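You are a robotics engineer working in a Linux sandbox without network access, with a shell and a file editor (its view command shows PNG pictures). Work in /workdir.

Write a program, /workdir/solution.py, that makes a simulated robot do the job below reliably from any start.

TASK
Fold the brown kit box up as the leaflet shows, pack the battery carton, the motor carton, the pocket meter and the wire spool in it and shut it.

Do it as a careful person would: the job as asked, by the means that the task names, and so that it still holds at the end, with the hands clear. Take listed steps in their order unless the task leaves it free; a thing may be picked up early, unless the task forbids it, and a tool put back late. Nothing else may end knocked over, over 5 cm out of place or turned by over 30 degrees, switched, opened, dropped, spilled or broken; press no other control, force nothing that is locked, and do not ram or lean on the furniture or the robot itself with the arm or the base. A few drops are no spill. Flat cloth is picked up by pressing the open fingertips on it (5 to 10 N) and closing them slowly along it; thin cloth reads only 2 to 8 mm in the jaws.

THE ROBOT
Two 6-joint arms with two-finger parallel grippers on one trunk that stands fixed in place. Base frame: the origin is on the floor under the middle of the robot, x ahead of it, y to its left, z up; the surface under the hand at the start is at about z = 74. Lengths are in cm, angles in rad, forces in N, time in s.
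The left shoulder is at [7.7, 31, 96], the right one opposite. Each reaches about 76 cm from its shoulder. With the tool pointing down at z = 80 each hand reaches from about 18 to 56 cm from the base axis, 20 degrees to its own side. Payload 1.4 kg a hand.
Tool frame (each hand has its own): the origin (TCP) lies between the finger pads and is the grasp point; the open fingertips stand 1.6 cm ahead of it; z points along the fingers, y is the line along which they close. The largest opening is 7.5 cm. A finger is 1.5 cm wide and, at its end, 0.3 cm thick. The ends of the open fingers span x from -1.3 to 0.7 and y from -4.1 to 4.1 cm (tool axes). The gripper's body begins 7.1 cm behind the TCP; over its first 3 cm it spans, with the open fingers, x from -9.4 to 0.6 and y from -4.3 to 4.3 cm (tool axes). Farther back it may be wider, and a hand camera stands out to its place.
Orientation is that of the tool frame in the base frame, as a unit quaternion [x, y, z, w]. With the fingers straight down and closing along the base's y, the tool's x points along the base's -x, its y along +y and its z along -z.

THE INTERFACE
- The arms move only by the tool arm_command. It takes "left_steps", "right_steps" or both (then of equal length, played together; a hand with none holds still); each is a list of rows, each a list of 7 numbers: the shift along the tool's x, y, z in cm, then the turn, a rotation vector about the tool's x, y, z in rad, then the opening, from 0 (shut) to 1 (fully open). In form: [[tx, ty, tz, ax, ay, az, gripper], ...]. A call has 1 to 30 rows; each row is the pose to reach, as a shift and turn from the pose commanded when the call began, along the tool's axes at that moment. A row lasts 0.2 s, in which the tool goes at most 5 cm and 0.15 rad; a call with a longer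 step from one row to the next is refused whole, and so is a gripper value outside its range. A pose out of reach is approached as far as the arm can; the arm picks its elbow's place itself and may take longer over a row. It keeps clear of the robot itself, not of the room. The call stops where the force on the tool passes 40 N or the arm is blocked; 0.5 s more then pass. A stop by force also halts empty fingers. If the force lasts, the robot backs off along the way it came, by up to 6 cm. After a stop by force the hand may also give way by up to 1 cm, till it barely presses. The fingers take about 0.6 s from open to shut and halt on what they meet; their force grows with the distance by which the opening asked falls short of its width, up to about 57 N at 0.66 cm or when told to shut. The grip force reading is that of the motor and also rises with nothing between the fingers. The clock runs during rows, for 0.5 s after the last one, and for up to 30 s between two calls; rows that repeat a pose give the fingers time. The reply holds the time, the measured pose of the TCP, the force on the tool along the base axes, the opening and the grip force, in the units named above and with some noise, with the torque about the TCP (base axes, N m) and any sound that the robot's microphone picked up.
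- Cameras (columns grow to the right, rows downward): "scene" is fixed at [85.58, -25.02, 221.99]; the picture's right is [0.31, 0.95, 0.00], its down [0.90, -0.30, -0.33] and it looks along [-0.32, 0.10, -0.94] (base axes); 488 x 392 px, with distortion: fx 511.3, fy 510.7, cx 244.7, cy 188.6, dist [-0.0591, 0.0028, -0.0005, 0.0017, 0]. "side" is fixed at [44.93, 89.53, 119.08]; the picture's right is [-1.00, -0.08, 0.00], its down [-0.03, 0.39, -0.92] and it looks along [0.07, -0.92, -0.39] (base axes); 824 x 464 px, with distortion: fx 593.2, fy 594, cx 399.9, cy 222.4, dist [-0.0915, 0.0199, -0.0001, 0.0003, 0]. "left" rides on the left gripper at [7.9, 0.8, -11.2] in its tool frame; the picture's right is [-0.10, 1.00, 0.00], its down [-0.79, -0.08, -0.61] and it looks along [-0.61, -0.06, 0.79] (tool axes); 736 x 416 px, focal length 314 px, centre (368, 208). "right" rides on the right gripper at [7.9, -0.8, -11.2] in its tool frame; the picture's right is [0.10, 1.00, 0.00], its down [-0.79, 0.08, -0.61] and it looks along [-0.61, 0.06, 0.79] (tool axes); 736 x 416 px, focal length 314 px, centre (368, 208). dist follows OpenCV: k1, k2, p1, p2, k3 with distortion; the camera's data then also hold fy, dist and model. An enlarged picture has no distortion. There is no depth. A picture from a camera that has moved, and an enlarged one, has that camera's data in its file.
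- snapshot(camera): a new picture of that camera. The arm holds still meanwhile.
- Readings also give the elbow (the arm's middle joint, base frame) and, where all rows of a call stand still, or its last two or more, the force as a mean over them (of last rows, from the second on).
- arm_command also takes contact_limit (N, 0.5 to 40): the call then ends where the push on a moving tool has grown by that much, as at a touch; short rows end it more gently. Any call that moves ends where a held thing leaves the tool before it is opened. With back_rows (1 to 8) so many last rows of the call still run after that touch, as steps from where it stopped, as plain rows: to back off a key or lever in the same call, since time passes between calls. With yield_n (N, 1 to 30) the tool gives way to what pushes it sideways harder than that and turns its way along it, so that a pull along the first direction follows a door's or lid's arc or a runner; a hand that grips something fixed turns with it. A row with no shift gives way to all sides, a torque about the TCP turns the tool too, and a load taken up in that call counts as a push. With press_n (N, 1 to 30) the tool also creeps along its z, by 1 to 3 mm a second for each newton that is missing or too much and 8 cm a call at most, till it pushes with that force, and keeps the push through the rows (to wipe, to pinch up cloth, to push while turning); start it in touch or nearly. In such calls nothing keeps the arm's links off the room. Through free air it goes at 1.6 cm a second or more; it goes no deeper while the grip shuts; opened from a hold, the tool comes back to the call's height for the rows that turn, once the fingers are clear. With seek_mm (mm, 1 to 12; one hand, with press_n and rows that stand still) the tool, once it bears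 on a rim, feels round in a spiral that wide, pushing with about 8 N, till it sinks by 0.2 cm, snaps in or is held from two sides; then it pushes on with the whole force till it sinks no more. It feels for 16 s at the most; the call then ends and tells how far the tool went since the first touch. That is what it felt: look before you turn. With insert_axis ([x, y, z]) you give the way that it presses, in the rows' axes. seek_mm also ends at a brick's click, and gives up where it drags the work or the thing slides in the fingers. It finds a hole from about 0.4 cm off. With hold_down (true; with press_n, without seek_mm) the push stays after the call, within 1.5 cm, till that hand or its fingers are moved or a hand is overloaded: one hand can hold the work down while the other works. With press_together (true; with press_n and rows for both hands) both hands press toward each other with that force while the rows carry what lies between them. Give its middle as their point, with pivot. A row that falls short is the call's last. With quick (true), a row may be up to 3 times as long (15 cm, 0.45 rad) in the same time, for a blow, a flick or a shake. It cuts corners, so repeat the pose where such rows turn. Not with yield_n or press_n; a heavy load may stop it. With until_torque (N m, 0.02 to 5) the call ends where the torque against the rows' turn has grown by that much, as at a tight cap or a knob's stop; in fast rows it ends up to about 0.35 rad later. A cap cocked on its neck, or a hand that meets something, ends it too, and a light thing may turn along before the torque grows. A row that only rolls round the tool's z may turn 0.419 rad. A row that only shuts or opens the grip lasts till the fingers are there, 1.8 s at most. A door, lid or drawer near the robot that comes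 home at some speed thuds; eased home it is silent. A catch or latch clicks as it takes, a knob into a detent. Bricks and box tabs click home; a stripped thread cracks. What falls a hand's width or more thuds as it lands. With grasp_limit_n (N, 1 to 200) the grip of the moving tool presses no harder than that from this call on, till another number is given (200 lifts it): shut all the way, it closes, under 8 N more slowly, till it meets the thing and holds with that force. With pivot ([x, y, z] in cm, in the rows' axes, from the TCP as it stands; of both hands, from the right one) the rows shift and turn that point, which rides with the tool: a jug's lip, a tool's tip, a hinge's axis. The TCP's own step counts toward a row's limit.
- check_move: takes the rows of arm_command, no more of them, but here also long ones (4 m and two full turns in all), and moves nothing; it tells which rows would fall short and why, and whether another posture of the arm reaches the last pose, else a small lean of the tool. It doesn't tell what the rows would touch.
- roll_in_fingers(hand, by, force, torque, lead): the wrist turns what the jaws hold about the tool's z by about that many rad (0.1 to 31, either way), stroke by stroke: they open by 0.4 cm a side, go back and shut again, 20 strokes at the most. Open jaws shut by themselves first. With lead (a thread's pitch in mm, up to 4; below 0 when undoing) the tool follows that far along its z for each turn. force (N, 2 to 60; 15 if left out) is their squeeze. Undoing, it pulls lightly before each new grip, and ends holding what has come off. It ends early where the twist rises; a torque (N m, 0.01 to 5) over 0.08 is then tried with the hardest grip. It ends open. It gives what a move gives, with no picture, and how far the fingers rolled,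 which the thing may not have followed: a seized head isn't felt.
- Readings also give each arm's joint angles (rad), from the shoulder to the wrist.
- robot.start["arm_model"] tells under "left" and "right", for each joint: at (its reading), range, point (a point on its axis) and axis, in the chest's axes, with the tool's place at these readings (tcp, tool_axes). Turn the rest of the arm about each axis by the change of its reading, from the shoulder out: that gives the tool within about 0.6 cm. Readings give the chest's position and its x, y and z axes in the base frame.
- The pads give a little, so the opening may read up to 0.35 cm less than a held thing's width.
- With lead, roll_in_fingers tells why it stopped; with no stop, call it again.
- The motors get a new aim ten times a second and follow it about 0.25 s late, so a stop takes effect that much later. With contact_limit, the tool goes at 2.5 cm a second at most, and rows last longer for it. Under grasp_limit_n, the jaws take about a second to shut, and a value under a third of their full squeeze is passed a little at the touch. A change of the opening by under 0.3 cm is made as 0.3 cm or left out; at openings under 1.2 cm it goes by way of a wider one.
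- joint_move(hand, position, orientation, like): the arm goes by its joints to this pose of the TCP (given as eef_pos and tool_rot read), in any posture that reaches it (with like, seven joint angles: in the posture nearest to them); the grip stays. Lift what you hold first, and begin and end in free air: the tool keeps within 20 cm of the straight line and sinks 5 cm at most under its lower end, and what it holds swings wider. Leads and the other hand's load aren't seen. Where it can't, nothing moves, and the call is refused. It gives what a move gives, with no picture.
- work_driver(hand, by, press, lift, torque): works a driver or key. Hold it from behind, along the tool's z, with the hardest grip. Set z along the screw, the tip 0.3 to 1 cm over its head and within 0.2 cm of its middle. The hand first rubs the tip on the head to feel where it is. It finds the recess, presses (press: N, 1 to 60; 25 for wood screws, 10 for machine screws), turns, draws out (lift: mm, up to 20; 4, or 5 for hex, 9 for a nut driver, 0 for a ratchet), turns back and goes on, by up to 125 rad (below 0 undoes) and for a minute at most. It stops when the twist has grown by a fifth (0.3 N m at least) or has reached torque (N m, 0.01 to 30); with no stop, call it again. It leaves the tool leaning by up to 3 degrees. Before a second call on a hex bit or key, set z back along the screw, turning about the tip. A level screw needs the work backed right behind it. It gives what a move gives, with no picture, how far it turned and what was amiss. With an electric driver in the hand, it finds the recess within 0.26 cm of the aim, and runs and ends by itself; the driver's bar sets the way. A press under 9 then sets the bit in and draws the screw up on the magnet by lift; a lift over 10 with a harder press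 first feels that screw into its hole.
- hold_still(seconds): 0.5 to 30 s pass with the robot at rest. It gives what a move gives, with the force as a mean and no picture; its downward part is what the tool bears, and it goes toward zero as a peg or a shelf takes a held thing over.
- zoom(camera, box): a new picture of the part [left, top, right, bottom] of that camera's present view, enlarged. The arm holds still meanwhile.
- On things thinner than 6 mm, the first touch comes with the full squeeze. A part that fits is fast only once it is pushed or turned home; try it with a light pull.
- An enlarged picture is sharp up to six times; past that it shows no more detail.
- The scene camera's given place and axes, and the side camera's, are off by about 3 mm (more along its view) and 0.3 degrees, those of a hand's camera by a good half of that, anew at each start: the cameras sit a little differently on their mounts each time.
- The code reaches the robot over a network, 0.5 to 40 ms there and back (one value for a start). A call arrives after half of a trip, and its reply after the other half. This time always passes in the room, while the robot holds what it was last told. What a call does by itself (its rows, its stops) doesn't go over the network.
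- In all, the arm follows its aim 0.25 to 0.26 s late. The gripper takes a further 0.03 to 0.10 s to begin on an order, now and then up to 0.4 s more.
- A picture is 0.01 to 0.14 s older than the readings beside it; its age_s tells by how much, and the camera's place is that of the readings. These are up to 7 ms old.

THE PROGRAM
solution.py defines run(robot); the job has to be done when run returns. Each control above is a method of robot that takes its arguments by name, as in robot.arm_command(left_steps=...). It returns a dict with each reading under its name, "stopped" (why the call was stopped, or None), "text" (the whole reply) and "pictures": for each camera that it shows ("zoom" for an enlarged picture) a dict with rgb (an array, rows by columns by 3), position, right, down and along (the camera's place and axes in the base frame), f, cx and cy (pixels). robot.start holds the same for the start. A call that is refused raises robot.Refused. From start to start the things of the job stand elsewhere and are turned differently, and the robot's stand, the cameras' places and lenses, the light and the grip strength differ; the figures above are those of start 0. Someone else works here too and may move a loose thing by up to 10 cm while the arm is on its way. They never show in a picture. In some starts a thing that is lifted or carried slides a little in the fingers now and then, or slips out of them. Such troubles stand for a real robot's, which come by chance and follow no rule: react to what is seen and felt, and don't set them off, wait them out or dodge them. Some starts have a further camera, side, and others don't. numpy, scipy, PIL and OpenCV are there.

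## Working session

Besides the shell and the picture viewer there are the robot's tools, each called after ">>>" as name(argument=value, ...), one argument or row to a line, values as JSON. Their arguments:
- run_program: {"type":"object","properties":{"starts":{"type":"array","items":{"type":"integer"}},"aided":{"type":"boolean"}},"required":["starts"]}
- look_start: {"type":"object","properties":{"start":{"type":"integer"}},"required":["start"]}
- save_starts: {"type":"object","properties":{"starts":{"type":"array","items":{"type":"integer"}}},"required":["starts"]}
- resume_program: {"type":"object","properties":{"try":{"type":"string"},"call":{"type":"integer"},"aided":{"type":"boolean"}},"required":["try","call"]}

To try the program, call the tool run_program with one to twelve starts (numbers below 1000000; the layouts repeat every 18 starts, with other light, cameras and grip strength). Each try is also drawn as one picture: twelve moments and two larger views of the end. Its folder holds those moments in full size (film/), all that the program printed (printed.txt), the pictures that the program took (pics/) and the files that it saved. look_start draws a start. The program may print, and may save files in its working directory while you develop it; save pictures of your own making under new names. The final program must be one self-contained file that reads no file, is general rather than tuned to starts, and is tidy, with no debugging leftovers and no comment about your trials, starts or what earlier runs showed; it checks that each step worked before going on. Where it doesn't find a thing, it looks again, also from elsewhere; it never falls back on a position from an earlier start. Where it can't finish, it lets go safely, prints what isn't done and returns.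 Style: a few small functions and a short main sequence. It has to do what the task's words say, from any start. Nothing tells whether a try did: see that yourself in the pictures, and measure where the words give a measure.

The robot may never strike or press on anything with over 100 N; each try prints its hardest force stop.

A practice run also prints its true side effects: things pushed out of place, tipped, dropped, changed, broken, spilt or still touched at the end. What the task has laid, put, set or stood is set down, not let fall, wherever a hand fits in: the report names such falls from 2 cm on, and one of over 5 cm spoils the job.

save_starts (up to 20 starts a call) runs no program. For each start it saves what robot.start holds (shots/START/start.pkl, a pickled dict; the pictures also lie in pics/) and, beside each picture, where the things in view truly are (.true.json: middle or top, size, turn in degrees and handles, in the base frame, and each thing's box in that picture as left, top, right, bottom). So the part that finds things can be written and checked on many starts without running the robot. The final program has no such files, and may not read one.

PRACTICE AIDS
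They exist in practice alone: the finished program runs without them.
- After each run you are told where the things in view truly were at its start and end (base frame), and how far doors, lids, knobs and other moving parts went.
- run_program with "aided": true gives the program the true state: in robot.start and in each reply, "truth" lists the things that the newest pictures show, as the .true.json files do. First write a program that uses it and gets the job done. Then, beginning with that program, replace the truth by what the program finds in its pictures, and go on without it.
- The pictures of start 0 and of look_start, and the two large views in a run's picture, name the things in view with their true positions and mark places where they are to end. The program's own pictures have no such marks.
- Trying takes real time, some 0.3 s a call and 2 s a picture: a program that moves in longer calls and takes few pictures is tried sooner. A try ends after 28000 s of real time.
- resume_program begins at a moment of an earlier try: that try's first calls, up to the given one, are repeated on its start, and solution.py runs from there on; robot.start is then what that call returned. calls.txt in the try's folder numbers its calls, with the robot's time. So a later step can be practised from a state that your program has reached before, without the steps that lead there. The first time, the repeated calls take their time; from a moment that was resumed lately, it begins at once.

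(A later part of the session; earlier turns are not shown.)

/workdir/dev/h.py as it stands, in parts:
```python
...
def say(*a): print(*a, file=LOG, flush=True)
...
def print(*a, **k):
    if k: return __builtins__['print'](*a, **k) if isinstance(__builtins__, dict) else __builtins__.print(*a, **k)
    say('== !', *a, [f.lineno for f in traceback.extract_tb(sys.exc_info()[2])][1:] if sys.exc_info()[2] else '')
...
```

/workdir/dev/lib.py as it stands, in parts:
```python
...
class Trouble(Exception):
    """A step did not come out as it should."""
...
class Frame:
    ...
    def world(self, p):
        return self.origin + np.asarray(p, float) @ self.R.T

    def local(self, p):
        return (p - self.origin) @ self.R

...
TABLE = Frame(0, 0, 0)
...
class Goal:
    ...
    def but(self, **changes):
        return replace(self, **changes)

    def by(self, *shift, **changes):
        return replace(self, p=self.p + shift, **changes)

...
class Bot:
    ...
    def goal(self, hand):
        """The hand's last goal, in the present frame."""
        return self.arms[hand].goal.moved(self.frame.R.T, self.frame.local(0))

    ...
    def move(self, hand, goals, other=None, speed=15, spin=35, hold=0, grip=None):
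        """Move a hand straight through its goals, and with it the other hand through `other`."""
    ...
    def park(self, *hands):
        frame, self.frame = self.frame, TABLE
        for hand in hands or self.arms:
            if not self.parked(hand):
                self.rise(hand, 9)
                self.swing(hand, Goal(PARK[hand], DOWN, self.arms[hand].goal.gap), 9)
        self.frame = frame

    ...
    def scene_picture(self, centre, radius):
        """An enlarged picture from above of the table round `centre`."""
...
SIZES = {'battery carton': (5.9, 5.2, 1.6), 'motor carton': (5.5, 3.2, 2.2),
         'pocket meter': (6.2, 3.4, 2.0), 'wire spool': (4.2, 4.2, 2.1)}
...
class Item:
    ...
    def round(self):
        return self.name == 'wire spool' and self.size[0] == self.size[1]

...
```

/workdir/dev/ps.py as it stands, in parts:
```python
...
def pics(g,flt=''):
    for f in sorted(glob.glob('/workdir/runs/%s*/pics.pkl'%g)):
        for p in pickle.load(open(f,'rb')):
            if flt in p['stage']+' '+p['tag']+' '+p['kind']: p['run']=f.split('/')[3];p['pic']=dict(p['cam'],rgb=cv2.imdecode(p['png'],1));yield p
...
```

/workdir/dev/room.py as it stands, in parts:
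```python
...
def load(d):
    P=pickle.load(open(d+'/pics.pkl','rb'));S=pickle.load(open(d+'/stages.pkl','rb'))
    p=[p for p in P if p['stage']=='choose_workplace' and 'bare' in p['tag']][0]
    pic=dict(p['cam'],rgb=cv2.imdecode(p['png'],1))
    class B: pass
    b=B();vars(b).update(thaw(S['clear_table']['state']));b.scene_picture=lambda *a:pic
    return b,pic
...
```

>>> run_program(
  starts=[198,199,200,201,202,203,204,205,206,207,208,209],
  aided=true,
)

```text
start 198: the program ran to its end; ended at 1170 s after 579 calls; force stops 1, the hardest at 40 N; side effects: none; picture: runs/124_start198/film.png
truly, at the start (base frame, cm): brown kit box middle [41.7, -27.0, 74.1], turned -170.0 degrees; battery carton middle [42.9, 27.7, 74.8], turned 105.0 degrees; brown kit box inside top [41.7, -27.2, 74.3], turned -170.0 degrees; motor carton middle [42.5, 6.3, 75.1], turned 75.0 degrees; pocket meter middle [68.8, 7.2, 75.0], turned -96.0 degrees; wire spool middle [46.1, 16.0, 75.0], turned -116.0 degrees; brown kit box front wall middle [39.8, -15.6, 74.1], turned to -0.0 degrees (shut 90.0, open 0.0); brown kit box wall top middle [39.3, -12.9, 74.1], turned to -0.0 degrees (shut 90.0, open 0.0); brown kit box right front ear middle [28.9, -17.3, 74.1], turned to -0.0 degrees (shut 90.0, open 0.0); brown kit box inner wall middle [38.9, -10.2, 74.1], turned to 0.0 degrees (shut 90.0, open 0.0); brown kit box right side middle [30.8, -28.9, 74.1], turned to 0.0 degrees (shut 90.0, open 0.0); brown kit box left front ear middle [50.6, -13.6, 74.1], turned to -0.0 degrees (shut 90.0, open 0.0); brown kit box left side middle [52.6, -25.2, 74.1], turned to 0.0 degrees (shut 90.0, open 0.0); brown kit box back wall middle [43.7, -38.4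, 74.1], turned to -0.0 degrees (shut 90.0, open 0.0); brown kit box right back ear middle [32.8, -40.2, 74.1], turned to 0.0 degrees (shut 90.0, open 0.0); brown kit box left back ear middle [54.5, -36.5, 74.1], turned to 0.0 degrees (shut 90.0, open 0.0)
truly, at the end (base frame, cm): brown kit box middle [41.3, 0.4, 74.1], turned 169.0 degrees; battery carton middle [44.1, -3.6, 75.1], turned 169.0 degrees; brown kit box inside top [41.2, 0.3, 74.3], turned 169.0 degrees; motor carton middle [37.8, -2.3, 75.4], turned 169.0 degrees; pocket meter middle [45.5, 3.0, 75.3], turned -11.0 degrees; wire spool middle [38.7, 4.7, 75.3], turned -92.0 degrees
truly, parts that move: brown kit box front wall turns from 90 (shut) to 0 (open) degrees: -0 at the start, -0 to 90.6 on the way, 89.4 at the end; brown kit box wall top turns from 90 (shut) to 0 (open) degrees: -0 at the start, -0.1 to 98.4 on the way, 88.3 at the end; brown kit box right front ear turns from 90 (shut) to 0 (open) degrees: -0 at the start, -74.1 to 150.4 on the way, 89.6 at the end; brown kit box inner wall turns from 90 (shut) to 0 (open) degrees: 0 at the start, -0.2 to 108.6 on the way, 90.8 at the end; brown kit box right side turns from 90 (shut) to 0 (open) degrees: 0 at the start, 0 to 159.6 on the way, 89.9 at the end; brown kit box left front ear turns from 90 (shut) to 0 (open) degrees: -0 at the start, -0 to 146.5 on the way, 89.6 at the end; brown kit box left side turns from 90 (shut) to 0 (open) degrees: 0 at the start, 0 to 119.9 on the way, 89.6 at the end; brown kit box back wall turns from 90 (shut) to 0 (open) degrees: -0 at the start, -1 to 90.5 on the way, 88.6 at the end

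start 199: the program ran to its end; ended at 1070 s after 533 calls; force stops 0; side effects: none; picture: runs/124_start199/film.png
truly, at the start (base frame, cm): brown kit box middle [32.0, -14.7, 74.1], turned 169.0 degrees; battery carton middle [28.2, 15.4, 74.8], turned -9.0 degrees; brown kit box inside top [31.9, -14.9, 74.3], turned 169.0 degrees; motor carton middle [30.6, 25.7, 75.1], turned 96.0 degrees; pocket meter middle [40.6, 16.7, 75.0], turned -72.0 degrees; wire spool middle [44.8, 36.9, 75.0], turned 178.0 degrees; brown kit box right front ear middle [23.4, -1.0, 74.1], turned to -0.0 degrees (shut 90.0, open 0.0); brown kit box front wall middle [34.2, -3.4, 74.1], turned to -0.0 degrees (shut 90.0, open 0.0); brown kit box wall top middle [34.8, -0.7, 74.1], turned to -0.0 degrees (shut 90.0, open 0.0); brown kit box inner wall middle [35.3, 2.0, 74.1], turned to 0.0 degrees (shut 90.0, open 0.0); brown kit box right side middle [21.1, -12.5, 74.1], turned to 0.0 degrees (shut 90.0, open 0.0); brown kit box left front ear middle [45.1, -5.4, 74.1], turned to -0.0 degrees (shut 90.0, open 0.0); brown kit box left side middle [42.8, -16.9, 74.1], turned to 0.0 degrees (shut 90.0, open 0.0); brown kit box right back ear middle [18.9, -23.8, 74.1], turned to 0.0 degrees (shut 90.0, open 0.0); brown kit box back wall middle [29.7, -26.1, 74.1], turned to -0.0 degrees (shut 90.0, open 0.0); brown kit box left back ear middle [40.5, -28.2, 74.1], turned to 0.0 degrees (shut 90.0, open 0.0)
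truly, at the end (base frame, cm): brown kit box middle [41.4, 1.0, 74.1], turned 169.0 degrees; battery carton middle [44.1, -2.7, 75.1], turned 80.0 degrees; brown kit box inside top [41.4, 0.8, 74.3], turned 169.0 degrees; motor carton middle [37.8, -1.2, 75.4], turned 169.0 degrees; pocket meter middle [39.1, 5.1, 75.3], turned -11.0 degrees; wire spool middle [46.3, 4.2, 75.3], turned -178.0 degrees
truly, parts that move: brown kit box right front ear turns from 90 (shut) to 0 (open) degrees: -0 at the start, -27.9 to 148.9 on the way, 89.6 at the end; brown kit box front wall turns from 90 (shut) to 0 (open) degrees: -0 at the start, -0 to 90.6 on the way, 89.4 at the end; brown kit box wall top turns from 90 (shut) to 0 (open) degrees: -0 at the start, -0.1 to 97.7 on the way, 87.8 at the end; brown kit box inner wall turns from 90 (shut) to 0 (open) degrees: 0 at the start, -0.1 to 110 on the way, 91.3 at the end; brown kit box right side turns from 90 (shut) to 0 (open) degrees: 0 at the start, 0 to 146.7 on the way, 89.6 at the end; brown kit box left front ear turns from 90 (shut) to 0 (open) degrees: -0 at the start, -0 to 146.3 on the way, 89.6 at the end; brown kit box left side turns from 90 (shut) to 0 (open) degrees: 0 at the start, 0 to 121.6 on the way, 89.6 at the end; brown kit box right back ear turns from 90 (shut) to 0 (open) degrees: 0 at the start, -27.9 to 159.7 on the way, 90.1 at the end

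start 200: the program ran to its end; ended at 1103 s after 552 calls; force stops 0; side effects: none; picture: runs/124_start200/film.png
truly, at the start (base frame, cm): brown kit box middle [38.2, -5.9, 74.1], turned 150.0 degrees; battery carton middle [38.7, 26.8, 74.8], turned -158.0 degrees; brown kit box inside top [38.1, -6.0, 74.3], turned 150.0 degrees; motor carton middle [66.0, 28.5, 75.1], turned 178.0 degrees; pocket meter middle [30.0, 33.0, 75.0], turned -50.0 degrees; wire spool middle [54.7, 14.3, 75.0], turned 92.0 degrees; brown kit box right side middle [28.5, -0.4, 74.1], turned to 0.0 degrees (shut 90.0, open 0.0); brown kit box right back ear middle [22.9, -10.4, 74.1], turned to 0.0 degrees (shut 90.0, open 0.0); brown kit box right front ear middle [34.4, 9.8, 74.1], turned to -0.0 degrees (shut 90.0, open 0.0); brown kit box back wall middle [32.4, -15.9, 74.1], turned to -0.0 degrees (shut 90.0, open 0.0); brown kit box front wall middle [43.9, 4.2, 74.1], turned to -0.0 degrees (shut 90.0, open 0.0); brown kit box wall top middle [45.3, 6.6, 74.1], turned to -0.0 degrees (shut 90.0, open 0.0); brown kit box right lid wing middle [18.0, -20.8, 74.1], turned to 0.0 degrees (shut 90.0, open 0.0); brown kit box inner wall middle [46.6, 8.9, 74.1], turned to -0.0 degrees (shut 90.0, open 0.0); brown kit box left side middle [47.8, -11.3, 74.1], turned to 0.0 degrees (shut 90.0, open 0.0); brown kit box lid middle [27.0, -25.5, 74.1], turned to 0.0 degrees (shut 90.0, open 0.0)
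truly, at the end (base frame, cm): brown kit box middle [41.7, 0.1, 74.1], turned 168.0 degrees; battery carton middle [44.2, -4.0, 75.1], turned 168.0 degrees; brown kit box inside top [41.6, 0.0, 74.3], turned 168.0 degrees; motor carton middle [37.5, -2.3, 75.4], turned 168.0 degrees; pocket meter middle [46.1, 2.6, 75.3], turned -12.0 degrees; wire spool middle [39.2, 4.0, 75.3], turned 25.0 degrees
truly, parts that move: brown kit box right side turns from 90 (shut) to 0 (open) degrees: 0 at the start, 0 to 155.5 on the way, 89.8 at the end; brown kit box right back ear turns from 90 (shut) to 0 (open) degrees: 0 at the start, -60.2 to 161.1 on the way, 89.5 at the end; brown kit box right front ear turns from 90 (shut) to 0 (open) degrees: -0 at the start, -60.3 to 149.2 on the way, 89.6 at the end; brown kit box back wall turns from 90 (shut) to 0 (open) degrees: -0 at the start, -0.9 to 90.5 on the way, 87.7 at the end; brown kit box front wall turns from 90 (shut) to 0 (open) degrees: -0 at the start, -0 to 90.6 on the way, 89.4 at the end; brown kit box wall top turns from 90 (shut) to 0 (open) degrees: -0 at the start, -0.1 to 98.4 on the way, 87.4 at the end; brown kit box right lid wing turns from 90 (shut) to 0 (open) degrees: 0 at the start, 0 to 154.5 on the way, 88 at the end; brown kit box inner wall turns from 90 (shut) to 0 (open) degrees: -0 at the start, -0.1 to 110.1 on the way, 91.7 at the end

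start 201: the program ran to its end; ended at 1123 s after 566 calls; force stops 0; side effects: none; picture: runs/124_start201/film.png
truly, at the start (base frame, cm): brown kit box middle [48.1, -15.3, 74.1], turned -175.0 degrees; battery carton middle [38.4, 19.2, 74.8], turned 78.0 degrees; brown kit box inside top [48.1, -15.5, 74.3], turned -175.0 degrees; motor carton middle [42.7, 9.0, 75.1], turned -166.0 degrees; pocket meter middle [55.1, 16.1, 75.0], turned 149.0 degrees; wire spool middle [55.1, 24.9, 75.0], turned -73.0 degrees; brown kit box right side middle [37.0, -16.3, 74.1], turned to 0.0 degrees (shut 90.0, open 0.0); brown kit box right front ear middle [36.0, -4.6, 74.1], turned to -0.0 degrees (shut 90.0, open 0.0); brown kit box right back ear middle [38.1, -27.8, 74.1], turned to 0.0 degrees (shut 90.0, open 0.0); brown kit box front wall middle [47.0, -3.8, 74.1], turned to -0.0 degrees (shut 90.0, open 0.0); brown kit box wall top middle [46.8, -1.1, 74.1], turned to -0.0 degrees (shut 90.0, open 0.0); brown kit box inner wall middle [46.5, 1.6, 74.1], turned to 0.0 degrees (shut 90.0, open 0.0); brown kit box back wall middle [49.1, -26.8, 74.1], turned to -0.0 degrees (shut 90.0, open 0.0); brown kit box right lid wing middle [40.1, -39.1, 74.1], turned to 0.0 degrees (shut 90.0, open 0.0); brown kit box left side middle [59.1, -14.3, 74.1], turned to 0.0 degrees (shut 90.0, open 0.0); brown kit box left front ear middle [58.0, -2.6, 74.1], turned to -0.0 degrees (shut 90.0, open 0.0)
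truly, at the end (base frame, cm): brown kit box middle [41.3, 1.3, 74.1], turned 169.0 degrees; battery carton middle [44.0, -2.3, 75.1], turned 169.0 degrees; brown kit box inside top [41.2, 1.1, 74.3], turned 169.0 degrees; motor carton middle [37.4, -0.9, 75.4], turned 168.0 degrees; pocket meter middle [39.0, 5.3, 75.3], turned 169.0 degrees; wire spool middle [45.6, 4.5, 75.3], turned -10.0 degrees
truly, parts that move: brown kit box right side turns from 90 (shut) to 0 (open) degrees: 0 at the start, 0 to 148.4 on the way, 89.6 at the end; brown kit box right front ear turns from 90 (shut) to 0 (open) degrees: -0 at the start, -34.3 to 151.8 on the way, 89.6 at the end; brown kit box right back ear turns from 90 (shut) to 0 (open) degrees: 0 at the start, -34.3 to 160.4 on the way, 91.3 at the end; brown kit box front wall turns from 90 (shut) to 0 (open) degrees: -0 at the start, -0 to 90.6 on the way, 89.4 at the end; brown kit box wall top turns from 90 (shut) to 0 (open) degrees: -0 at the start, -0.1 to 98 on the way, 84.6 at the end; brown kit box inner wall turns from 90 (shut) to 0 (open) degrees: 0 at the start, 0 to 110.3 on the way, 94.5 at the end; brown kit box back wall turns from 90 (shut) to 0 (open) degrees: -0 at the start, -1 to 90.5 on the way, 88.8 at the end; brown kit box right lid wing turns from 90 (shut) to 0 (open) degrees: 0 at the start, 0 to 155.1 on the way, 88.4 at the end

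start 202: the program ran to its end; ended at 1060 s after 538 calls; force stops 0; side effects: none; picture: runs/124_start202/film.png
truly, at the start (base frame, cm): brown kit box middle [37.3, -13.9, 74.1], turned 167.0 degrees; battery carton middle [29.8, 24.0, 74.8], turned 165.0 degrees; brown kit box inside top [37.2, -14.0, 74.3], turned 167.0 degrees; motor carton middle [46.8, 11.7, 75.1], turned -11.0 degrees; pocket meter middle [37.5, 15.8, 75.0], turned -69.0 degrees; wire spool middle [28.1, 12.9, 75.0], turned -84.0 degrees; brown kit box right side middle [26.5, -11.4, 74.1], turned to 0.0 degrees (shut 90.0, open 0.0); brown kit box right front ear middle [29.2, 0.1, 74.1], turned to -0.0 degrees (shut 90.0, open 0.0); brown kit box front wall middle [39.9, -2.6, 74.1], turned to -0.0 degrees (shut 90.0, open 0.0); brown kit box right back ear middle [23.9, -22.6, 74.1], turned to 0.0 degrees (shut 90.0, open 0.0); brown kit box wall top middle [40.5, 0.1, 74.1], turned to -0.0 degrees (shut 90.0, open 0.0); brown kit box inner wall middle [41.1, 2.7, 74.1], turned to 0.0 degrees (shut 90.0, open 0.0); brown kit box back wall middle [34.6, -25.2, 74.1], turned to -0.0 degrees (shut 90.0, open 0.0); brown kit box left side middle [48.0, -16.4, 74.1], turned to 0.0 degrees (shut 90.0, open 0.0); brown kit box left front ear middle [50.7, -5.0, 74.1], turned to -0.0 degrees (shut 90.0, open 0.0); brown kit box right lid wing middle [22.2, -33.9, 74.1], turned to 0.0 degrees (shut 90.0, open 0.0)
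truly, at the end (base frame, cm): brown kit box middle [41.3, 1.0, 74.1], turned 168.0 degrees; battery carton middle [44.3, -2.9, 75.1], turned 168.0 degrees; brown kit box inside top [41.3, 0.8, 74.3], turned 168.0 degrees; motor carton middle [37.4, -1.7, 75.4], turned -12.0 degrees; pocket meter middle [45.9, 3.4, 75.3], turned -11.0 degrees; wire spool middle [38.8, 4.9, 75.3], turned -27.0 degrees
truly, parts that move: brown kit box right side turns from 90 (shut) to 0 (open) degrees: 0 at the start, 0 to 146.2 on the way, 89.6 at the end; brown kit box right front ear turns from 90 (shut) to 0 (open) degrees: -0 at the start, -27.9 to 151.3 on the way, 89.6 at the end; brown kit box front wall turns from 90 (shut) to 0 (open) degrees: -0 at the start, -0 to 90.6 on the way, 89.4 at the end; brown kit box right back ear turns from 90 (shut) to 0 (open) degrees: 0 at the start, -27.8 to 166.1 on the way, 89.5 at the end; brown kit box wall top turns from 90 (shut) to 0 (open) degrees: -0 at the start, -0.3 to 98.2 on the way, 88.4 at the end; brown kit box inner wall turns from 90 (shut) to 0 (open) degrees: 0 at the start, -0.2 to 109.6 on the way, 90.8 at the end; brown kit box back wall turns from 90 (shut) to 0 (open) degrees: -0 at the start, -1.2 to 90.6 on the way, 87.5 at the end; brown kit box left side turns from 90 (shut) to 0 (open) degrees: 0 at the start, 0 to 119.5 on the way, 89.7 at the end

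start 203: the program ran to its end; ended at 1086 s after 543 calls; force stops 0; side effects: none; picture: runs/124_start203/film.png
truly, at the start (base frame, cm): brown kit box middle [49.1, -12.3, 74.1], turned -178.0 degrees; battery carton middle [40.0, 18.1, 74.8], turned -115.0 degrees; brown kit box inside top [49.1, -12.4, 74.3], turned -178.0 degrees; motor carton middle [49.0, 18.0, 75.1], turned -66.0 degrees; pocket meter middle [46.0, 30.8, 75.0], turned -150.0 degrees; wire spool middle [56.6, 22.4, 75.0], turned 13.0 degrees; brown kit box right front ear middle [37.6, -0.9, 74.1], turned to -0.0 degrees (shut 90.0, open 0.0); brown kit box right side middle [38.1, -12.7, 74.1], turned to 0.0 degrees (shut 90.0, open 0.0); brown kit box front wall middle [48.7, -0.7, 74.1], turned to -0.0 degrees (shut 90.0, open 0.0); brown kit box right back ear middle [38.5, -24.2, 74.1], turned to 0.0 degrees (shut 90.0, open 0.0); brown kit box wall top middle [48.6, 2.1, 74.1], turned to -0.0 degrees (shut 90.0, open 0.0); brown kit box inner wall middle [48.5, 4.7, 74.1], turned to 0.0 degrees (shut 90.0, open 0.0); brown kit box back wall middle [49.6, -23.8, 74.1], turned to -0.0 degrees (shut 90.0, open 0.0); brown kit box left front ear middle [59.7, -0.1, 74.1], turned to -0.0 degrees (shut 90.0, open 0.0); brown kit box right lid wing middle [39.9, -35.6, 74.1], turned to 0.0 degrees (shut 90.0, open 0.0); brown kit box left side middle [60.2, -11.8, 74.1], turned to 0.0 degrees (shut 90.0, open 0.0)
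truly, at the end (base frame, cm): brown kit box middle [40.9, 1.0, 74.1], turned 168.0 degrees; battery carton middle [43.7, -2.8, 75.1], turned 168.0 degrees; brown kit box inside top [40.8, 0.9, 74.3], turned 168.0 degrees; motor carton middle [37.0, -1.5, 75.4], turned -12.0 degrees; pocket meter middle [45.1, 3.6, 75.3], turned 168.0 degrees; wire spool middle [38.1, 5.0, 75.3], turned 87.0 degrees
truly, parts that move: brown kit box right front ear turns from 90 (shut) to 0 (open) degrees: -0 at the start, -27.9 to 145.9 on the way, 89.6 at the end; brown kit box right side turns from 90 (shut) to 0 (open) degrees: 0 at the start, 0 to 146.3 on the way, 89.5 at the end; brown kit box front wall turns from 90 (shut) to 0 (open) degrees: -0 at the start, -0 to 90.6 on the way, 89.4 at the end; brown kit box right back ear turns from 90 (shut) to 0 (open) degrees: 0 at the start, -27.9 to 164.6 on the way, 90 at the end; brown kit box wall top turns from 90 (shut) to 0 (open) degrees: -0 at the start, -0.1 to 98.2 on the way, 87.8 at the end; brown kit box inner wall turns from 90 (shut) to 0 (open) degrees: 0 at the start, -0.1 to 110.6 on the way, 91.4 at the end; brown kit box back wall turns from 90 (shut) to 0 (open) degrees: -0 at the start, -1.3 to 90.5 on the way, 88.3 at the end; brown kit box left front ear turns from 90 (shut) to 0 (open) degrees: -0 at the start, -0 to 152.5 on the way, 89.6 at the end

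start 204: the program ran to its end; ended at 1137 s after 570 calls; force stops 1, the hardest at 40 N; side effects: none; picture: runs/124_start204/film.png
truly, at the start (base frame, cm): brown kit box middle [38.2, -15.1, 74.1], turned 154.0 degrees; battery carton middle [63.7, 11.1, 74.8], turned -6.0 degrees; brown kit box inside top [38.1, -15.3, 74.3], turned 154.0 degrees; motor carton middle [48.0, 24.5, 75.1], turned 20.0 degrees; pocket meter middle [51.9, 10.3, 75.0], turned -159.0 degrees; wire spool middle [39.2, 15.9, 75.0], turned -79.0 degrees; brown kit box right side middle [28.2, -10.3, 74.1], turned to 0.0 degrees (shut 90.0, open 0.0); brown kit box right front ear middle [33.4, 0.3, 74.1], turned to -0.0 degrees (shut 90.0, open 0.0); brown kit box front wall middle [43.2, -4.7, 74.1], turned to -0.0 degrees (shut 90.0, open 0.0); brown kit box wall top middle [44.4, -2.2, 74.1], turned to -0.0 degrees (shut 90.0, open 0.0); brown kit box right back ear middle [23.2, -20.6, 74.1], turned to 0.0 degrees (shut 90.0, open 0.0); brown kit box inner wall middle [45.6, 0.2, 74.1], turned to -0.0 degrees (shut 90.0, open 0.0); brown kit box back wall middle [33.1, -25.5, 74.1], turned to -0.0 degrees (shut 90.0, open 0.0); brown kit box left side middle [48.1, -20.0, 74.1], turned to -0.0 degrees (shut 90.0, open 0.0); brown kit box left front ear middle [53.2, -9.4, 74.1], turned to -0.0 degrees (shut 90.0, open 0.0); brown kit box left back ear middle [43.0, -30.3, 74.1], turned to 0.0 degrees (shut 90.0, open 0.0)
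truly, at the end (base frame, cm): brown kit box middle [40.9, 0.8, 74.1], turned 168.0 degrees; battery carton middle [43.7, -2.8, 75.1], turned -12.0 degrees; brown kit box inside top [40.8, 0.6, 74.3], turned 168.0 degrees; motor carton middle [37.1, -1.6, 75.4], turned -12.0 degrees; pocket meter middle [44.8, 3.4, 75.3], turned 168.0 degrees; wire spool middle [38.3, 5.0, 75.3], turned -50.0 degrees
truly, parts that move: brown kit box right side turns from 90 (shut) to 0 (open) degrees: 0 at the start, 0 to 159.5 on the way, 89.9 at the end; brown kit box right front ear turns from 90 (shut) to 0 (open) degrees: -0 at the start, -73.9 to 148.2 on the way, 89.6 at the end; brown kit box front wall turns from 90 (shut) to 0 (open) degrees: -0 at the start, -0.4 to 90.6 on the way, 89.4 at the end; brown kit box wall top turns from 90 (shut) to 0 (open) degrees: -0 at the start, -0.2 to 97.7 on the way, 88.3 at the end; brown kit box right back ear turns from 90 (shut) to 0 (open) degrees: 0 at the start, -73.9 to 163.5 on the way, 89.5 at the end; brown kit box inner wall turns from 90 (shut) to 0 (open) degrees: -0 at the start, -0.1 to 110.3 on the way, 90.8 at the end; brown kit box back wall turns from 90 (shut) to 0 (open) degrees: -0 at the start, -0.8 to 90.5 on the way, 88.3 at the end; brown kit box left side turns from 90 (shut) to 0 (open) degrees: -0 at the start, -0 to 120.7 on the way, 89.6 at the end

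start 205: the program ran to its end; ended at 1081 s after 542 calls; force stops 0; side effects: none; picture: runs/124_start205/film.png
truly, at the start (base frame, cm): brown kit box middle [43.0, -15.8, 74.1], turned 175.0 degrees; battery carton middle [51.0, 15.2, 74.8], turned 61.0 degrees; brown kit box inside top [43.0, -15.9, 74.3], turned 175.0 degrees; motor carton middle [39.0, 18.0, 75.1], turned 171.0 degrees; pocket meter middle [32.2, 26.7, 75.0], turned -153.0 degrees; wire spool middle [53.5, 24.5, 75.0], turned -118.0 degrees; brown kit box right front ear middle [33.1, -3.0, 74.1], turned to -0.0 degrees (shut 90.0, open 0.0); brown kit box right side middle [32.0, -14.7, 74.1], turned to 0.0 degrees (shut 90.0, open 0.0); brown kit box front wall middle [44.1, -4.3, 74.1], turned to -0.0 degrees (shut 90.0, open 0.0); brown kit box wall top middle [44.3, -1.5, 74.1], turned to -0.0 degrees (shut 90.0, open 0.0); brown kit box inner wall middle [44.6, 1.2, 74.1], turned to 0.0 degrees (shut 90.0, open 0.0); brown kit box right back ear middle [30.9, -26.2, 74.1], turned to 0.0 degrees (shut 90.0, open 0.0); brown kit box back wall middle [41.9, -27.3, 74.1], turned to -0.0 degrees (shut 90.0, open 0.0); brown kit box left front ear middle [55.1, -5.1, 74.1], turned to -0.0 degrees (shut 90.0, open 0.0); brown kit box left side middle [54.0, -16.8, 74.1], turned to 0.0 degrees (shut 90.0, open 0.0); brown kit box left back ear middle [52.9, -28.3, 74.1], turned to 0.0 degrees (shut 90.0, open 0.0)
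truly, at the end (base frame, cm): brown kit box middle [41.5, 1.5, 74.1], turned 169.0 degrees; battery carton middle [44.4, -2.3, 75.1], turned -11.0 degrees; brown kit box inside top [41.5, 1.4, 74.3], turned 169.0 degrees; motor carton middle [37.9, -1.2, 75.4], turned 168.0 degrees; pocket meter middle [45.9, 4.1, 75.3], turned 168.0 degrees; wire spool middle [39.1, 5.3, 75.3], turned -10.0 degrees
truly, parts that move: brown kit box right front ear turns from 90 (shut) to 0 (open) degrees: -0 at the start, -75.4 to 149.5 on the way, 89.6 at the end; brown kit box right side turns from 90 (shut) to 0 (open) degrees: 0 at the start, 0 to 160 on the way, 89.9 at the end; brown kit box front wall turns from 90 (shut) to 0 (open) degrees: -0 at the start, -0 to 90.6 on the way, 89.4 at the end; brown kit box wall top turns from 90 (shut) to 0 (open) degrees: -0 at the start, -0.2 to 98.4 on the way, 89.3 at the end; brown kit box inner wall turns from 90 (shut) to 0 (open) degrees: 0 at the start, -0.1 to 109.4 on the way, 89.9 at the end; brown kit box right back ear turns from 90 (shut) to 0 (open) degrees: 0 at the start, -75.4 to 163.5 on the way, 89.4 at the end; brown kit box back wall turns from 90 (shut) to 0 (open) degrees: -0 at the start, -1.3 to 90.5 on the way, 87.5 at the end; brown kit box left front ear turns from 90 (shut) to 0 (open) degrees: -0 at the start, -0.2 to 150.2 on the way, 89.6 at the end

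start 206: the program ran to its end; ended at 1112 s after 532 calls; force stops 0; side effects: none; picture: runs/124_start206/film.png
truly, at the start (base frame, cm): brown kit box middle [41.1, -23.4, 74.1], turned 171.0 degrees; battery carton middle [42.4, 7.3, 74.8], turned 116.0 degrees; brown kit box inside top [41.1, -23.6, 74.3], turned 171.0 degrees; motor carton middle [35.6, 24.0, 75.1], turned 104.0 degrees; pocket meter middle [44.7, 24.7, 75.0], turned -3.0 degrees; wire spool middle [63.6, 11.4, 75.0], turned -143.0 degrees; brown kit box right front ear middle [32.2, -10.0, 74.1], turned to -0.0 degrees (shut 90.0, open 0.0); brown kit box right side middle [30.2, -21.6, 74.1], turned to 0.0 degrees (shut 90.0, open 0.0); brown kit box front wall middle [43.1, -12.0, 74.1], turned to -0.0 degrees (shut 90.0, open 0.0); brown kit box wall top middle [43.5, -9.3, 74.1], turned to -0.0 degrees (shut 90.0, open 0.0); brown kit box inner wall middle [44.0, -6.6, 74.1], turned to 0.0 degrees (shut 90.0, open 0.0); brown kit box right back ear middle [28.4, -33.0, 74.1], turned to 0.0 degrees (shut 90.0, open 0.0); brown kit box left front ear middle [54.0, -13.7, 74.1], turned to -0.0 degrees (shut 90.0, open 0.0); brown kit box back wall middle [39.2, -34.8, 74.1], turned to -0.0 degrees (shut 90.0, open 0.0); brown kit box left side middle [52.1, -25.2, 74.1], turned to 0.0 degrees (shut 90.0, open 0.0); brown kit box left back ear middle [50.1, -36.6, 74.1], turned to 0.0 degrees (shut 90.0, open 0.0)
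truly, at the end (base frame, cm): brown kit box middle [41.4, 0.1, 74.1], turned 169.0 degrees; battery carton middle [44.1, -3.7, 75.1], turned 169.0 degrees; brown kit box inside top [41.4, -0.1, 74.3], turned 169.0 degrees; motor carton middle [37.5, -2.4, 75.4], turned 169.0 degrees; pocket meter middle [45.7, 2.6, 75.3], turned -11.0 degrees; wire spool middle [38.8, 3.9, 75.3], turned -58.0 degrees
truly, parts that move: brown kit box right front ear turns from 90 (shut) to 0 (open) degrees: -0 at the start, -27.8 to 150.6 on the way, 89.6 at the end; brown kit box right side turns from 90 (shut) to 0 (open) degrees: 0 at the start, 0 to 146.2 on the way, 89.6 at the end; brown kit box front wall turns from 90 (shut) to 0 (open) degrees: -0 at the start, -0 to 90.6 on the way, 89.4 at the end; brown kit box wall top turns from 90 (shut) to 0 (open) degrees: -0 at the start, -0.1 to 98.4 on the way, 87.6 at the end; brown kit box inner wall turns from 90 (shut) to 0 (open) degrees: 0 at the start, -0.2 to 109.4 on the way, 91.6 at the end; brown kit box right back ear turns from 90 (shut) to 0 (open) degrees: 0 at the start, -27.8 to 161.1 on the way, 90.2 at the end; brown kit box left front ear turns from 90 (shut) to 0 (open) degrees: -0 at the start, -0 to 150.5 on the way, 89.6 at the end; brown kit box back wall turns from 90 (shut) to 0 (open) degrees: -0 at the start, -0.7 to 90.5 on the way, 88 at the end

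start 207: the program ran to its end; ended at 1093 s after 561 calls; force stops 0; side effects: none; picture: runs/124_start207/film.png
truly, at the start (base frame, cm): brown kit box middle [50.0, -6.9, 74.1], turned -176.0 degrees; battery carton middle [59.3, 39.2, 74.8], turned 123.0 degrees; brown kit box inside top [50.0, -7.0, 74.3], turned -176.0 degrees; motor carton middle [35.0, 23.3, 75.1], turned -31.0 degrees; pocket meter middle [57.6, 18.9, 75.0], turned 28.0 degrees; wire spool middle [45.3, 21.3, 75.0], turned 89.0 degrees; brown kit box right side middle [39.0, -7.6, 74.1], turned to 0.0 degrees (shut 90.0, open 0.0); brown kit box right front ear middle [38.2, 4.1, 74.1], turned to -0.0 degrees (shut 90.0, open 0.0); brown kit box right back ear middle [39.8, -19.1, 74.1], turned to 0.0 degrees (shut 90.0, open 0.0); brown kit box front wall middle [49.2, 4.7, 74.1], turned to -0.0 degrees (shut 90.0, open 0.0); brown kit box inner wall middle [48.9, 10.1, 74.1], turned to 0.0 degrees (shut 90.0, open 0.0); brown kit box wall top middle [49.1, 7.4, 74.1], turned to -0.0 degrees (shut 90.0, open 0.0); brown kit box back wall middle [50.8, -18.4, 74.1], turned to -0.0 degrees (shut 90.0, open 0.0); brown kit box right lid wing middle [41.5, -30.4, 74.1], turned to 0.0 degrees (shut 90.0, open 0.0); brown kit box lid middle [51.5, -29.4, 74.1], turned to 0.0 degrees (shut 90.0, open 0.0); brown kit box left side middle [61.1, -6.1, 74.1], turned to 0.0 degrees (shut 90.0, open 0.0)
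truly, at the end (base frame, cm): brown kit box middle [41.4, 1.3, 74.1], turned 168.0 degrees; battery carton middle [44.2, -2.4, 75.1], turned -13.0 degrees; brown kit box inside top [41.4, 1.2, 74.3], turned 168.0 degrees; motor carton middle [37.5, -1.0, 75.4], turned -13.0 degrees; pocket meter middle [45.7, 4.0, 75.3], turned -13.0 degrees; wire spool middle [39.0, 5.5, 75.3], turned 133.0 degrees
truly, parts that move: brown kit box right side turns from 90 (shut) to 0 (open) degrees: 0 at the start, 0 to 144 on the way, 89.5 at the end; brown kit box right front ear turns from 90 (shut) to 0 (open) degrees: -0 at the start, -21.6 to 150.7 on the way, 89.6 at the end; brown kit box right back ear turns from 90 (shut) to 0 (open) degrees: 0 at the start, -21.6 to 160.6 on the way, 91.7 at the end; brown kit box front wall turns from 90 (shut) to 0 (open) degrees: -0 at the start, -0 to 90.6 on the way, 89.4 at the end; brown kit box inner wall turns from 90 (shut) to 0 (open) degrees: 0 at the start, 0 to 109.1 on the way, 92.4 at the end; brown kit box wall top turns from 90 (shut) to 0 (open) degrees: -0 at the start, -0 to 98.2 on the way, 86.7 at the end; brown kit box back wall turns from 90 (shut) to 0 (open) degrees: -0 at the start, -1 to 90.6 on the way, 89.3 at the end; brown kit box right lid wing turns from 90 (shut) to 0 (open) degrees: 0 at the start, 0 to 153.6 on the way, 87.8 at the end

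start 208: the program ran to its end; ended at 1159 s after 574 calls; force stops 0; side effects: none; picture: runs/124_start208/film.png
truly, at the start (base frame, cm): brown kit box middle [40.9, -27.3, 74.1], turned -150.0 degrees; battery carton middle [57.0, 2.2, 74.8], turned -44.0 degrees; brown kit box inside top [41.0, -27.4, 74.3], turned -150.0 degrees; motor carton middle [30.0, 5.4, 75.1], turned 64.0 degrees; pocket meter middle [39.5, 2.7, 75.0], turned -92.0 degrees; wire spool middle [48.7, 20.9, 75.0], turned 106.0 degrees; brown kit box front wall middle [35.2, -17.2, 74.1], turned to -0.0 degrees (shut 90.0, open 0.0); brown kit box wall top middle [33.8, -14.8, 74.1], turned to -0.0 degrees (shut 90.0, open 0.0); brown kit box inner wall middle [32.5, -12.5, 74.1], turned to 0.0 degrees (shut 90.0, open 0.0); brown kit box right front ear middle [25.5, -22.6, 74.1], turned to -0.0 degrees (shut 90.0, open 0.0); brown kit box right side middle [31.4, -32.8, 74.1], turned to 0.0 degrees (shut 90.0, open 0.0); brown kit box left front ear middle [44.7, -11.6, 74.1], turned to -0.0 degrees (shut 90.0, open 0.0); brown kit box left side middle [50.5, -21.7, 74.1], turned to 0.0 degrees (shut 90.0, open 0.0); brown kit box back wall middle [46.7, -37.3, 74.1], turned to -0.0 degrees (shut 90.0, open 0.0); brown kit box right back ear middle [37.1, -42.7, 74.1], turned to 0.0 degrees (shut 90.0, open 0.0); brown kit box left back ear middle [56.3, -31.7, 74.1], turned to 0.0 degrees (shut 90.0, open 0.0)
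truly, at the end (base frame, cm): brown kit box middle [41.2, 0.6, 74.1], turned 169.0 degrees; battery carton middle [44.2, -3.1, 75.1], turned -11.0 degrees; brown kit box inside top [41.1, 0.4, 74.3], turned 169.0 degrees; motor carton middle [37.7, -1.9, 75.4], turned -11.0 degrees; pocket meter middle [45.5, 3.1, 75.3], turned -12.0 degrees; wire spool middle [38.9, 4.7, 75.3], turned 127.0 degrees
truly, parts that move: brown kit box front wall turns from 90 (shut) to 0 (open) degrees: -0 at the start, -0 to 90.6 on the way, 89.4 at the end; brown kit box wall top turns from 90 (shut) to 0 (open) degrees: -0 at the start, -0.1 to 98.5 on the way, 84.3 at the end; brown kit box inner wall turns from 90 (shut) to 0 (open) degrees: 0 at the start, -0.1 to 108.8 on the way, 94.8 at the end; brown kit box right front ear turns from 90 (shut) to 0 (open) degrees: -0 at the start, -18.8 to 153.1 on the way, 89.6 at the end; brown kit box right side turns from 90 (shut) to 0 (open) degrees: 0 at the start, 0 to 142.9 on the way, 89.5 at the end; brown kit box left front ear turns from 90 (shut) to 0 (open) degrees: -0 at the start, -0.1 to 145.6 on the way, 89.6 at the end; brown kit box left side turns from 90 (shut) to 0 (open) degrees: 0 at the start, 0 to 120.1 on the way, 89.5 at the end; brown kit box back wall turns from 90 (shut) to 0 (open) degrees: -0 at the start, -0.5 to 90.5 on the way, 89.5 at the end

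start 209: the program ran to its end; ended at 1142 s after 569 calls; force stops 0; side effects: none; picture: runs/124_start209/film.png
truly, at the start (base frame, cm): brown kit box middle [33.2, -18.1, 74.1], turned 168.0 degrees; battery carton middle [31.3, 26.1, 74.8], turned -29.0 degrees; brown kit box inside top [33.1, -18.3, 74.3], turned 168.0 degrees; motor carton middle [49.2, 16.4, 75.1], turned 85.0 degrees; pocket meter middle [23.2, 21.0, 75.0], turned -104.0 degrees; wire spool middle [42.1, 26.5, 75.0], turned -67.0 degrees; brown kit box right front ear middle [24.9, -4.3, 74.1], turned to -0.0 degrees (shut 90.0, open 0.0); brown kit box right side middle [22.4, -15.7, 74.1], turned to 0.0 degrees (shut 90.0, open 0.0); brown kit box front wall middle [35.7, -6.8, 74.1], turned to -0.0 degrees (shut 90.0, open 0.0); brown kit box wall top middle [36.3, -4.1, 74.1], turned to -0.0 degrees (shut 90.0, open 0.0); brown kit box inner wall middle [36.9, -1.5, 74.1], turned to 0.0 degrees (shut 90.0, open 0.0); brown kit box right back ear middle [19.9, -27.0, 74.1], turned to 0.0 degrees (shut 90.0, open 0.0); brown kit box left front ear middle [46.5, -9.0, 74.1], turned to -0.0 degrees (shut 90.0, open 0.0); brown kit box back wall middle [30.7, -29.4, 74.1], turned to -0.0 degrees (shut 90.0, open 0.0); brown kit box left side middle [44.0, -20.5, 74.1], turned to 0.0 degrees (shut 90.0, open 0.0); brown kit box left back ear middle [41.5, -31.7, 74.1], turned to 0.0 degrees (shut 90.0, open 0.0)
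truly, at the end (base frame, cm): brown kit box middle [42.0, 0.2, 74.1], turned 169.0 degrees; battery carton middle [45.2, -3.6, 75.1], turned -13.0 degrees; brown kit box inside top [41.9, 0.0, 74.3], turned 169.0 degrees; motor carton middle [38.2, -2.4, 75.4], turned 169.0 degrees; pocket meter middle [46.6, 2.7, 75.3], turned -12.0 degrees; wire spool middle [39.5, 4.0, 75.3], turned -39.0 degrees; leaflet middle [60.5, -27.0, 87.3], turned -105.0 degrees
truly, parts that move: brown kit box right front ear turns from 90 (shut) to 0 (open) degrees: -0 at the start, -27.9 to 148.3 on the way, 89.6 at the end; brown kit box right side turns from 90 (shut) to 0 (open) degrees: 0 at the start, 0 to 146.8 on the way, 89.6 at the end; brown kit box front wall turns from 90 (shut) to 0 (open) degrees: -0 at the start, -0 to 90.6 on the way, 89.4 at the end; brown kit box wall top turns from 90 (shut) to 0 (open) degrees: -0 at the start, -0.1 to 98.4 on the way, 86.7 at the end; brown kit box inner wall turns from 90 (shut) to 0 (open) degrees: 0 at the start, -0.1 to 107.9 on the way, 92.5 at the end; brown kit box right back ear turns from 90 (shut) to 0 (open) degrees: 0 at the start, -27.9 to 162.4 on the way, 90.9 at the end; brown kit box left front ear turns from 90 (shut) to 0 (open) degrees: -0 at the start, -0 to 154.2 on the way, 89.6 at the end; brown kit box back wall turns from 90 (shut) to 0 (open) degrees: -0 at the start, -0.7 to 90.5 on the way, 88.6 at the end
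```

```bash
cd /workdir && ./V 124 "== [!FED]|!! " 130 10 | grep -v "heard: click, click"
```

```text
--- 124_start198
== ! clear_table: the motor carton is not in the jaws [991, 892, 923, 935, 283, 287]
#218 !!  row 3 (right hand): the force on the tool passed its limit at 40 N (the readings are from after the stop)
#401 !!  row 4 (left hand): the held thing left the tool
#402 !! [] stopped (left hand): the held thing left the tool
== DONE call 579 t=0
== END BW=89 FW=89 IW=91 LBE=91 LFE=90 LLWg=89 LS=90 L=94 LF=86 RBE=90 RFE=90 RLWg=88 RS=90 WT=88
--- 124_start199
== DONE call 533 t=0
== END BW=88 FW=89 IW=91 LBE=90 LFE=90 LLWg=88 LS=90 L=94 LF=86 RBE=90 RFE=90 RLWg=88 RS=90 WT=88
--- 124_start200
#366 !!  row 4 (left hand): the held thing left the tool
== ! pack: a finger came down on the battery carton [1454, 892, 923, 934]
== DONE call 552 t=0
== END BW=88 FW=89 IW=92 LBE=90 LFE=90 LLWg=88 LS=90 L=94 LF=85 RBE=90 RFE=90 RLWg=88 RS=90 WT=87
--- 124_start201
#375 !!  row 4 (left hand): the held thing left the tool
== ! pack: the pocket meter is not in the jaws [1454, 892, 923, 935, 283, 287]
== DONE call 566 t=0
== END BW=89 FW=89 IW=94 LBE=91 LFE=90 LLWg=89 LS=90 L=93 LF=87 RBE=91 RFE=90 RLWg=88 RS=90 WT=85
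--- 124_start202
#223 !!  row 7 (right hand): the held thing left the tool
== DONE call 538 t=0
== END BW=88 FW=89 IW=91 LBE=89 LFE=90 LLWg=89 LS=90 L=95 LF=85 RBE=90 RFE=90 RLWg=88 RS=90 WT=88
--- 124_start203
== DONE call 543 t=0
== END BW=88 FW=89 IW=91 LBE=91 LFE=90 LLWg=89 LS=90 L=94 LF=86 RBE=90 RFE=90 RLWg=88 RS=90 WT=88
--- 124_start204
#169 !!  row 1 (left hand): the held thing left the tool
== ! clear_table: the battery carton is not in the jaws [991, 892, 925, 950, 942, 287]
#175 !! ["left hand out of reach, approached as far as the arm can: row 4 (row 4: the arm would meet the robot's body; short by 0.
#259 !!  row 1 (right hand): the force on the tool passed its limit at 40 N (the readings are from after the stop)
#260 !! [] stopped (right hand): the held thing left the tool
#396 !!  row 4 (left hand): the held thing left the tool
== DONE call 570 t=0
== END BW=88 FW=89 IW=91 LBE=90 LFE=90 LLWg=88 LS=90 L=94 LF=86 RBE=90 RFE=90 RLWg=89 RS=90 WT=88
--- 124_start205
#179 !!  row 9 (right hand): the held thing left the tool
== DONE call 542 t=0
== END BW=88 FW=89 IW=90 LBE=89 LFE=90 LLWg=88 LS=90 L=95 LF=85 RBE=89 RFE=90 RLWg=88 RS=90 WT=89
--- 124_start206
== DONE call 532 t=0
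== END BW=88 FW=89 IW=92 LBE=90 LFE=90 LLWg=88 LS=90 L=94 LF=86 RBE=90 RFE=90 RLWg=88 RS=90 WT=88
--- 124_start207
#369 !!  row 4 (left hand): the held thing left the tool
== ! pack: a finger came down on the pocket meter [1454, 892, 923, 934]
== DONE call 561 t=0
== END BW=89 FW=89 IW=92 LBE=92 LFE=90 LLWg=89 LS=90 L=93 LF=87 RBE=92 RFE=90 RLWg=88 RS=90 WT=87
--- 124_start208
#199 !!  row 9 (right hand): the held thing left the tool
#395 !!  row 4 (left hand): the held thing left the tool
== DONE call 574 t=0
== END BW=90 FW=89 IW=95 LBE=92 LFE=90 LLWg=89 LS=90 L=93 LF=87 RBE=92 RFE=90 RLWg=88 RS=90 WT=84
--- 124_start209
#134 !!  row 5 (left hand): the held thing left the tool
== ! clear_table: the pocket meter is not in the jaws [991, 892, 925, 950, 942, 287]
#393 !!  row 4 (left hand): the held thing left the tool
== DONE call 569 t=0
== END BW=89 FW=89 IW=92 LBE=91 LFE=90 LLWg=88 LS=90 L=94 LF=86 RBE=91 RFE=90 RLWg=88 RS=90 WT=87
```

```bash
cd /workdir && grep -B4 -A6 "the battery carton is not" runs/124_start204/log.txt | cut -c1-190; for s in 200 207 201; do echo $s; grep -B5 "== ! pack" runs/124_start$s/log.txt | cut -c1-150|head -5; done; python3 - <<'EOF'
import pickle
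for s in (209,):
    P=pickle.load(open(f'/workdir/runs/124_start{s}/pics.pkl','rb'))
    print({(tuple(round(v,1) for v in p['truth']['leaflet']['centre']),round(p['truth']['leaflet']['yaw'])) for p in P if 'leaflet' in p['truth']})
EOF
```

```text
#168 carry.go:941  batt@63.7,4.2,0.8 y-9 t0 |l g5.24 64.4,4.1,3.5 e-0.1,0.1,-0.6 F10,-6,-2
#169 !! ['stopped in row 1 (left hand): the held thing left the tool; the commanded pose is now the measured one'] stopped in row 1 (left hand): the held thing left the tool; the commanded p
#172 carry.go:941  |l g0.00 34.9,29.9,4.1 e-0.1,-0.1,-0.1 F3,-1,-2 |r g7.50 25.0,-52.0,19.9 e0.0,0.0,-0.1 F0,1,-1
#172 carry.go:941  |l g0.00 34.9,29.9,4.1 e-0.1,-0.1,-0.1 F3,-1,-2
== ! clear_table: the battery carton is not in the jaws [991, 892, 925, 950, 942, 287]
#173 run.let_go:396  |l g0.00 35.3,29.9,3.4 e-0.1,-0.1,-0.1 F2,-2,-1
#174 run.let_go:396  |l g1.50 35.3,29.9,3.4 e-0.1,-0.1,-0.1 F0,-1,-1
#175 !! ["left hand out of reach, approached as far as the arm can: row 4 (row 4: the arm would meet the robot's body; short by 0.5 cm and 0.0 rad)"] None
#177 run.let_go:396  |l g1.50 32.0,29.9,7.6 e0.0,0.0,0.0 F0,1,-2
#178 run.let_go:399  |l g1.50 33.0,30.0,8.9 e-0.2,0.1,-0.1 F2,0,-2
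#179 run.let_go:399  |l g1.50 25.0,50.9,20.0 e0.0,-0.1,0.0 F1,-1,1
200
#443 move_one.move_item:911  |l g7.45 41.2,29.8,7.7 e-0.1,0.0,0.1 F-3,1,0
#444 move_item.hand_picture:405 wait 
#446 move_item.grasp:930  batt@40.5,23.2,0.8 y-179 t0 |l g7.45 41.2,29.7,4.3 e0.2,-0.1,0.3 F1,0,1
#447 move_item.grasp:931  |l g7.45 40.9,29.7,3.9 e-0.1,0.0,-0.1 F0,1,0
#448 move_item.grasp:932  |l g7.45 40.9,29.8,2.1 e-0.1,0.1,1.0 F-0,1,6
207
#479 pack.look:996  b~31 |l g4.36 25.2,51.0,19.9 e0.2,0.0,-0.1 F2,1,1
#482 move_one.move_item:911  |l g7.46 54.5,30.3,7.6 e0.0,0.2,0.0 F-3,1,-1
#483 move_item.hand_picture:405 wait 
#485 move_item.grasp:930  pock@58.9,26.1,1.0 y-10 t0 |l g5.76 55.0,30.3,3.9 e0.0,0.2,-0.1 F2,0,-1
#486 move_item.grasp:932  |l g5.76 55.2,30.2,2.4 e0.2,0.1,1.2 F6,1,5
201
#486 move_one.move_item:911  |l g7.25 33.9,29.9,7.8 e0.1,0.1,0.2 F0,1,1
#487 move_item.hand_picture:405 wait 
#489 move_item.grasp:930  pock@39.8,29.0,1.0 y180 t0 |l g5.81 33.4,29.8,4.1 e0.1,-0.1,0.1 F0,-1,1
#490 move_item.grasp:932  |l g5.81 33.2,29.9,1.2 e-0.2,0.0,0.1 F-2,-1,2
#491 move_item.grasp:935  |l g2.20 33.3,29.8,1.3 e-0.1,0.0,0.1 F1,1,-2
{((np.float64(59.7), np.float64(-26.2), np.float64(87.3)), -105), ((np.float64(60.4), np.float64(-27.0), np.float64(87.3)), -105), ((np.float64(59.6), np.float64(-26.2), np.float64(87.3)), -105)}
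```

```bash
cd /workdir && cat > dev/leaf.py <<'EOF'
import pickle,glob,sys,numpy as np
for f in sorted(sum((glob.glob(f'/workdir/runs/{t}_*/pics.pkl') for t in sys.argv[1:]),[])):
    P=pickle.load(open(f,'rb')); last=None; o=[]
    for p in P:
        if 'leaflet' in p['fresh']:
            c=np.array(p['truth']['leaflet']['centre'])
            if last is not None and np.linalg.norm(c-last[0])>0.25: o.append((last[1],last[2],p['stage'],p['n'],round(float(np.linalg.norm(c-last[0])),1)))
            last=c,p['stage'],p['n']
    s=int(f.split('start')[1].split('/')[0])
    if o: print(f.split('/')[3],s%18,last[0].round(1),o)
EOF
python3 dev/leaf.py 124 121 117 111 110 109
```

```text
110_start137 11 [ 60.1 -26.8  87.3] [('calibrate', 107, 'choose_workplace', 108, 0.4)]
111_start155 11 [ 60.3 -27.2  87.3] [('calibrate', 109, 'choose_workplace', 110, 0.3)]
117_start173 11 [ 60.3 -27.4  87.3] [('calibrate', 109, 'choose_workplace', 110, 0.5)]
124_start209 11 [ 59.7 -26.2  87.3] [('calibrate', 108, 'choose_workplace', 109, 1.1)]
```

```bash
cd /workdir && cat > dev/xdrop.py <<'EOF'

DROP = dict(zip(SIZES, eval(open('/workdir/tmp/drop.txt').read())))
_carry = carry
def carry(bot, name, end, width, height):
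    y = DROP.pop(name, None) if height > 3 else None
    if y is None: return _carry(bot, name, end, width, height)
    here = bot.goal('left').by(0, 0, 3); bot.move('left', here, speed=6)
    way = np.linspace(here.p, end.p + 3 * Z, 200); loc = bot.box.local(TABLE.world(way))
    edge = end.but(p=way[abs(loc[:, :2]).max(1) > 15][-1])
    bot.move('left', [edge, edge.by(0, 0, height - 3)], speed=12)
    at = end.but(p=way[abs(loc[:, 1] - y).argmin()]).by(0, 0, height - 3)
    bot.move('left', at, speed=12); bot.move('left', at.but(gap=width + 1.2), hold=3); bot.move('left', end.by(0, 0, height))
    bot.park('left'); bot.scene_picture(bot.box.origin, 20)
    t = bot.robot.T[name]; say('== dropped', name, y, bot.box.local(np.array(t['centre'])).round(1), t['yaw'], t['tilt'])
    raise Trouble('dropped')
EOF
echo "[8.6, 7.5, 9.5, 8]" > tmp/drop.txt; X=xdrop ./B shut 124 pack | grep 203
```

```text
124_start203 442
```

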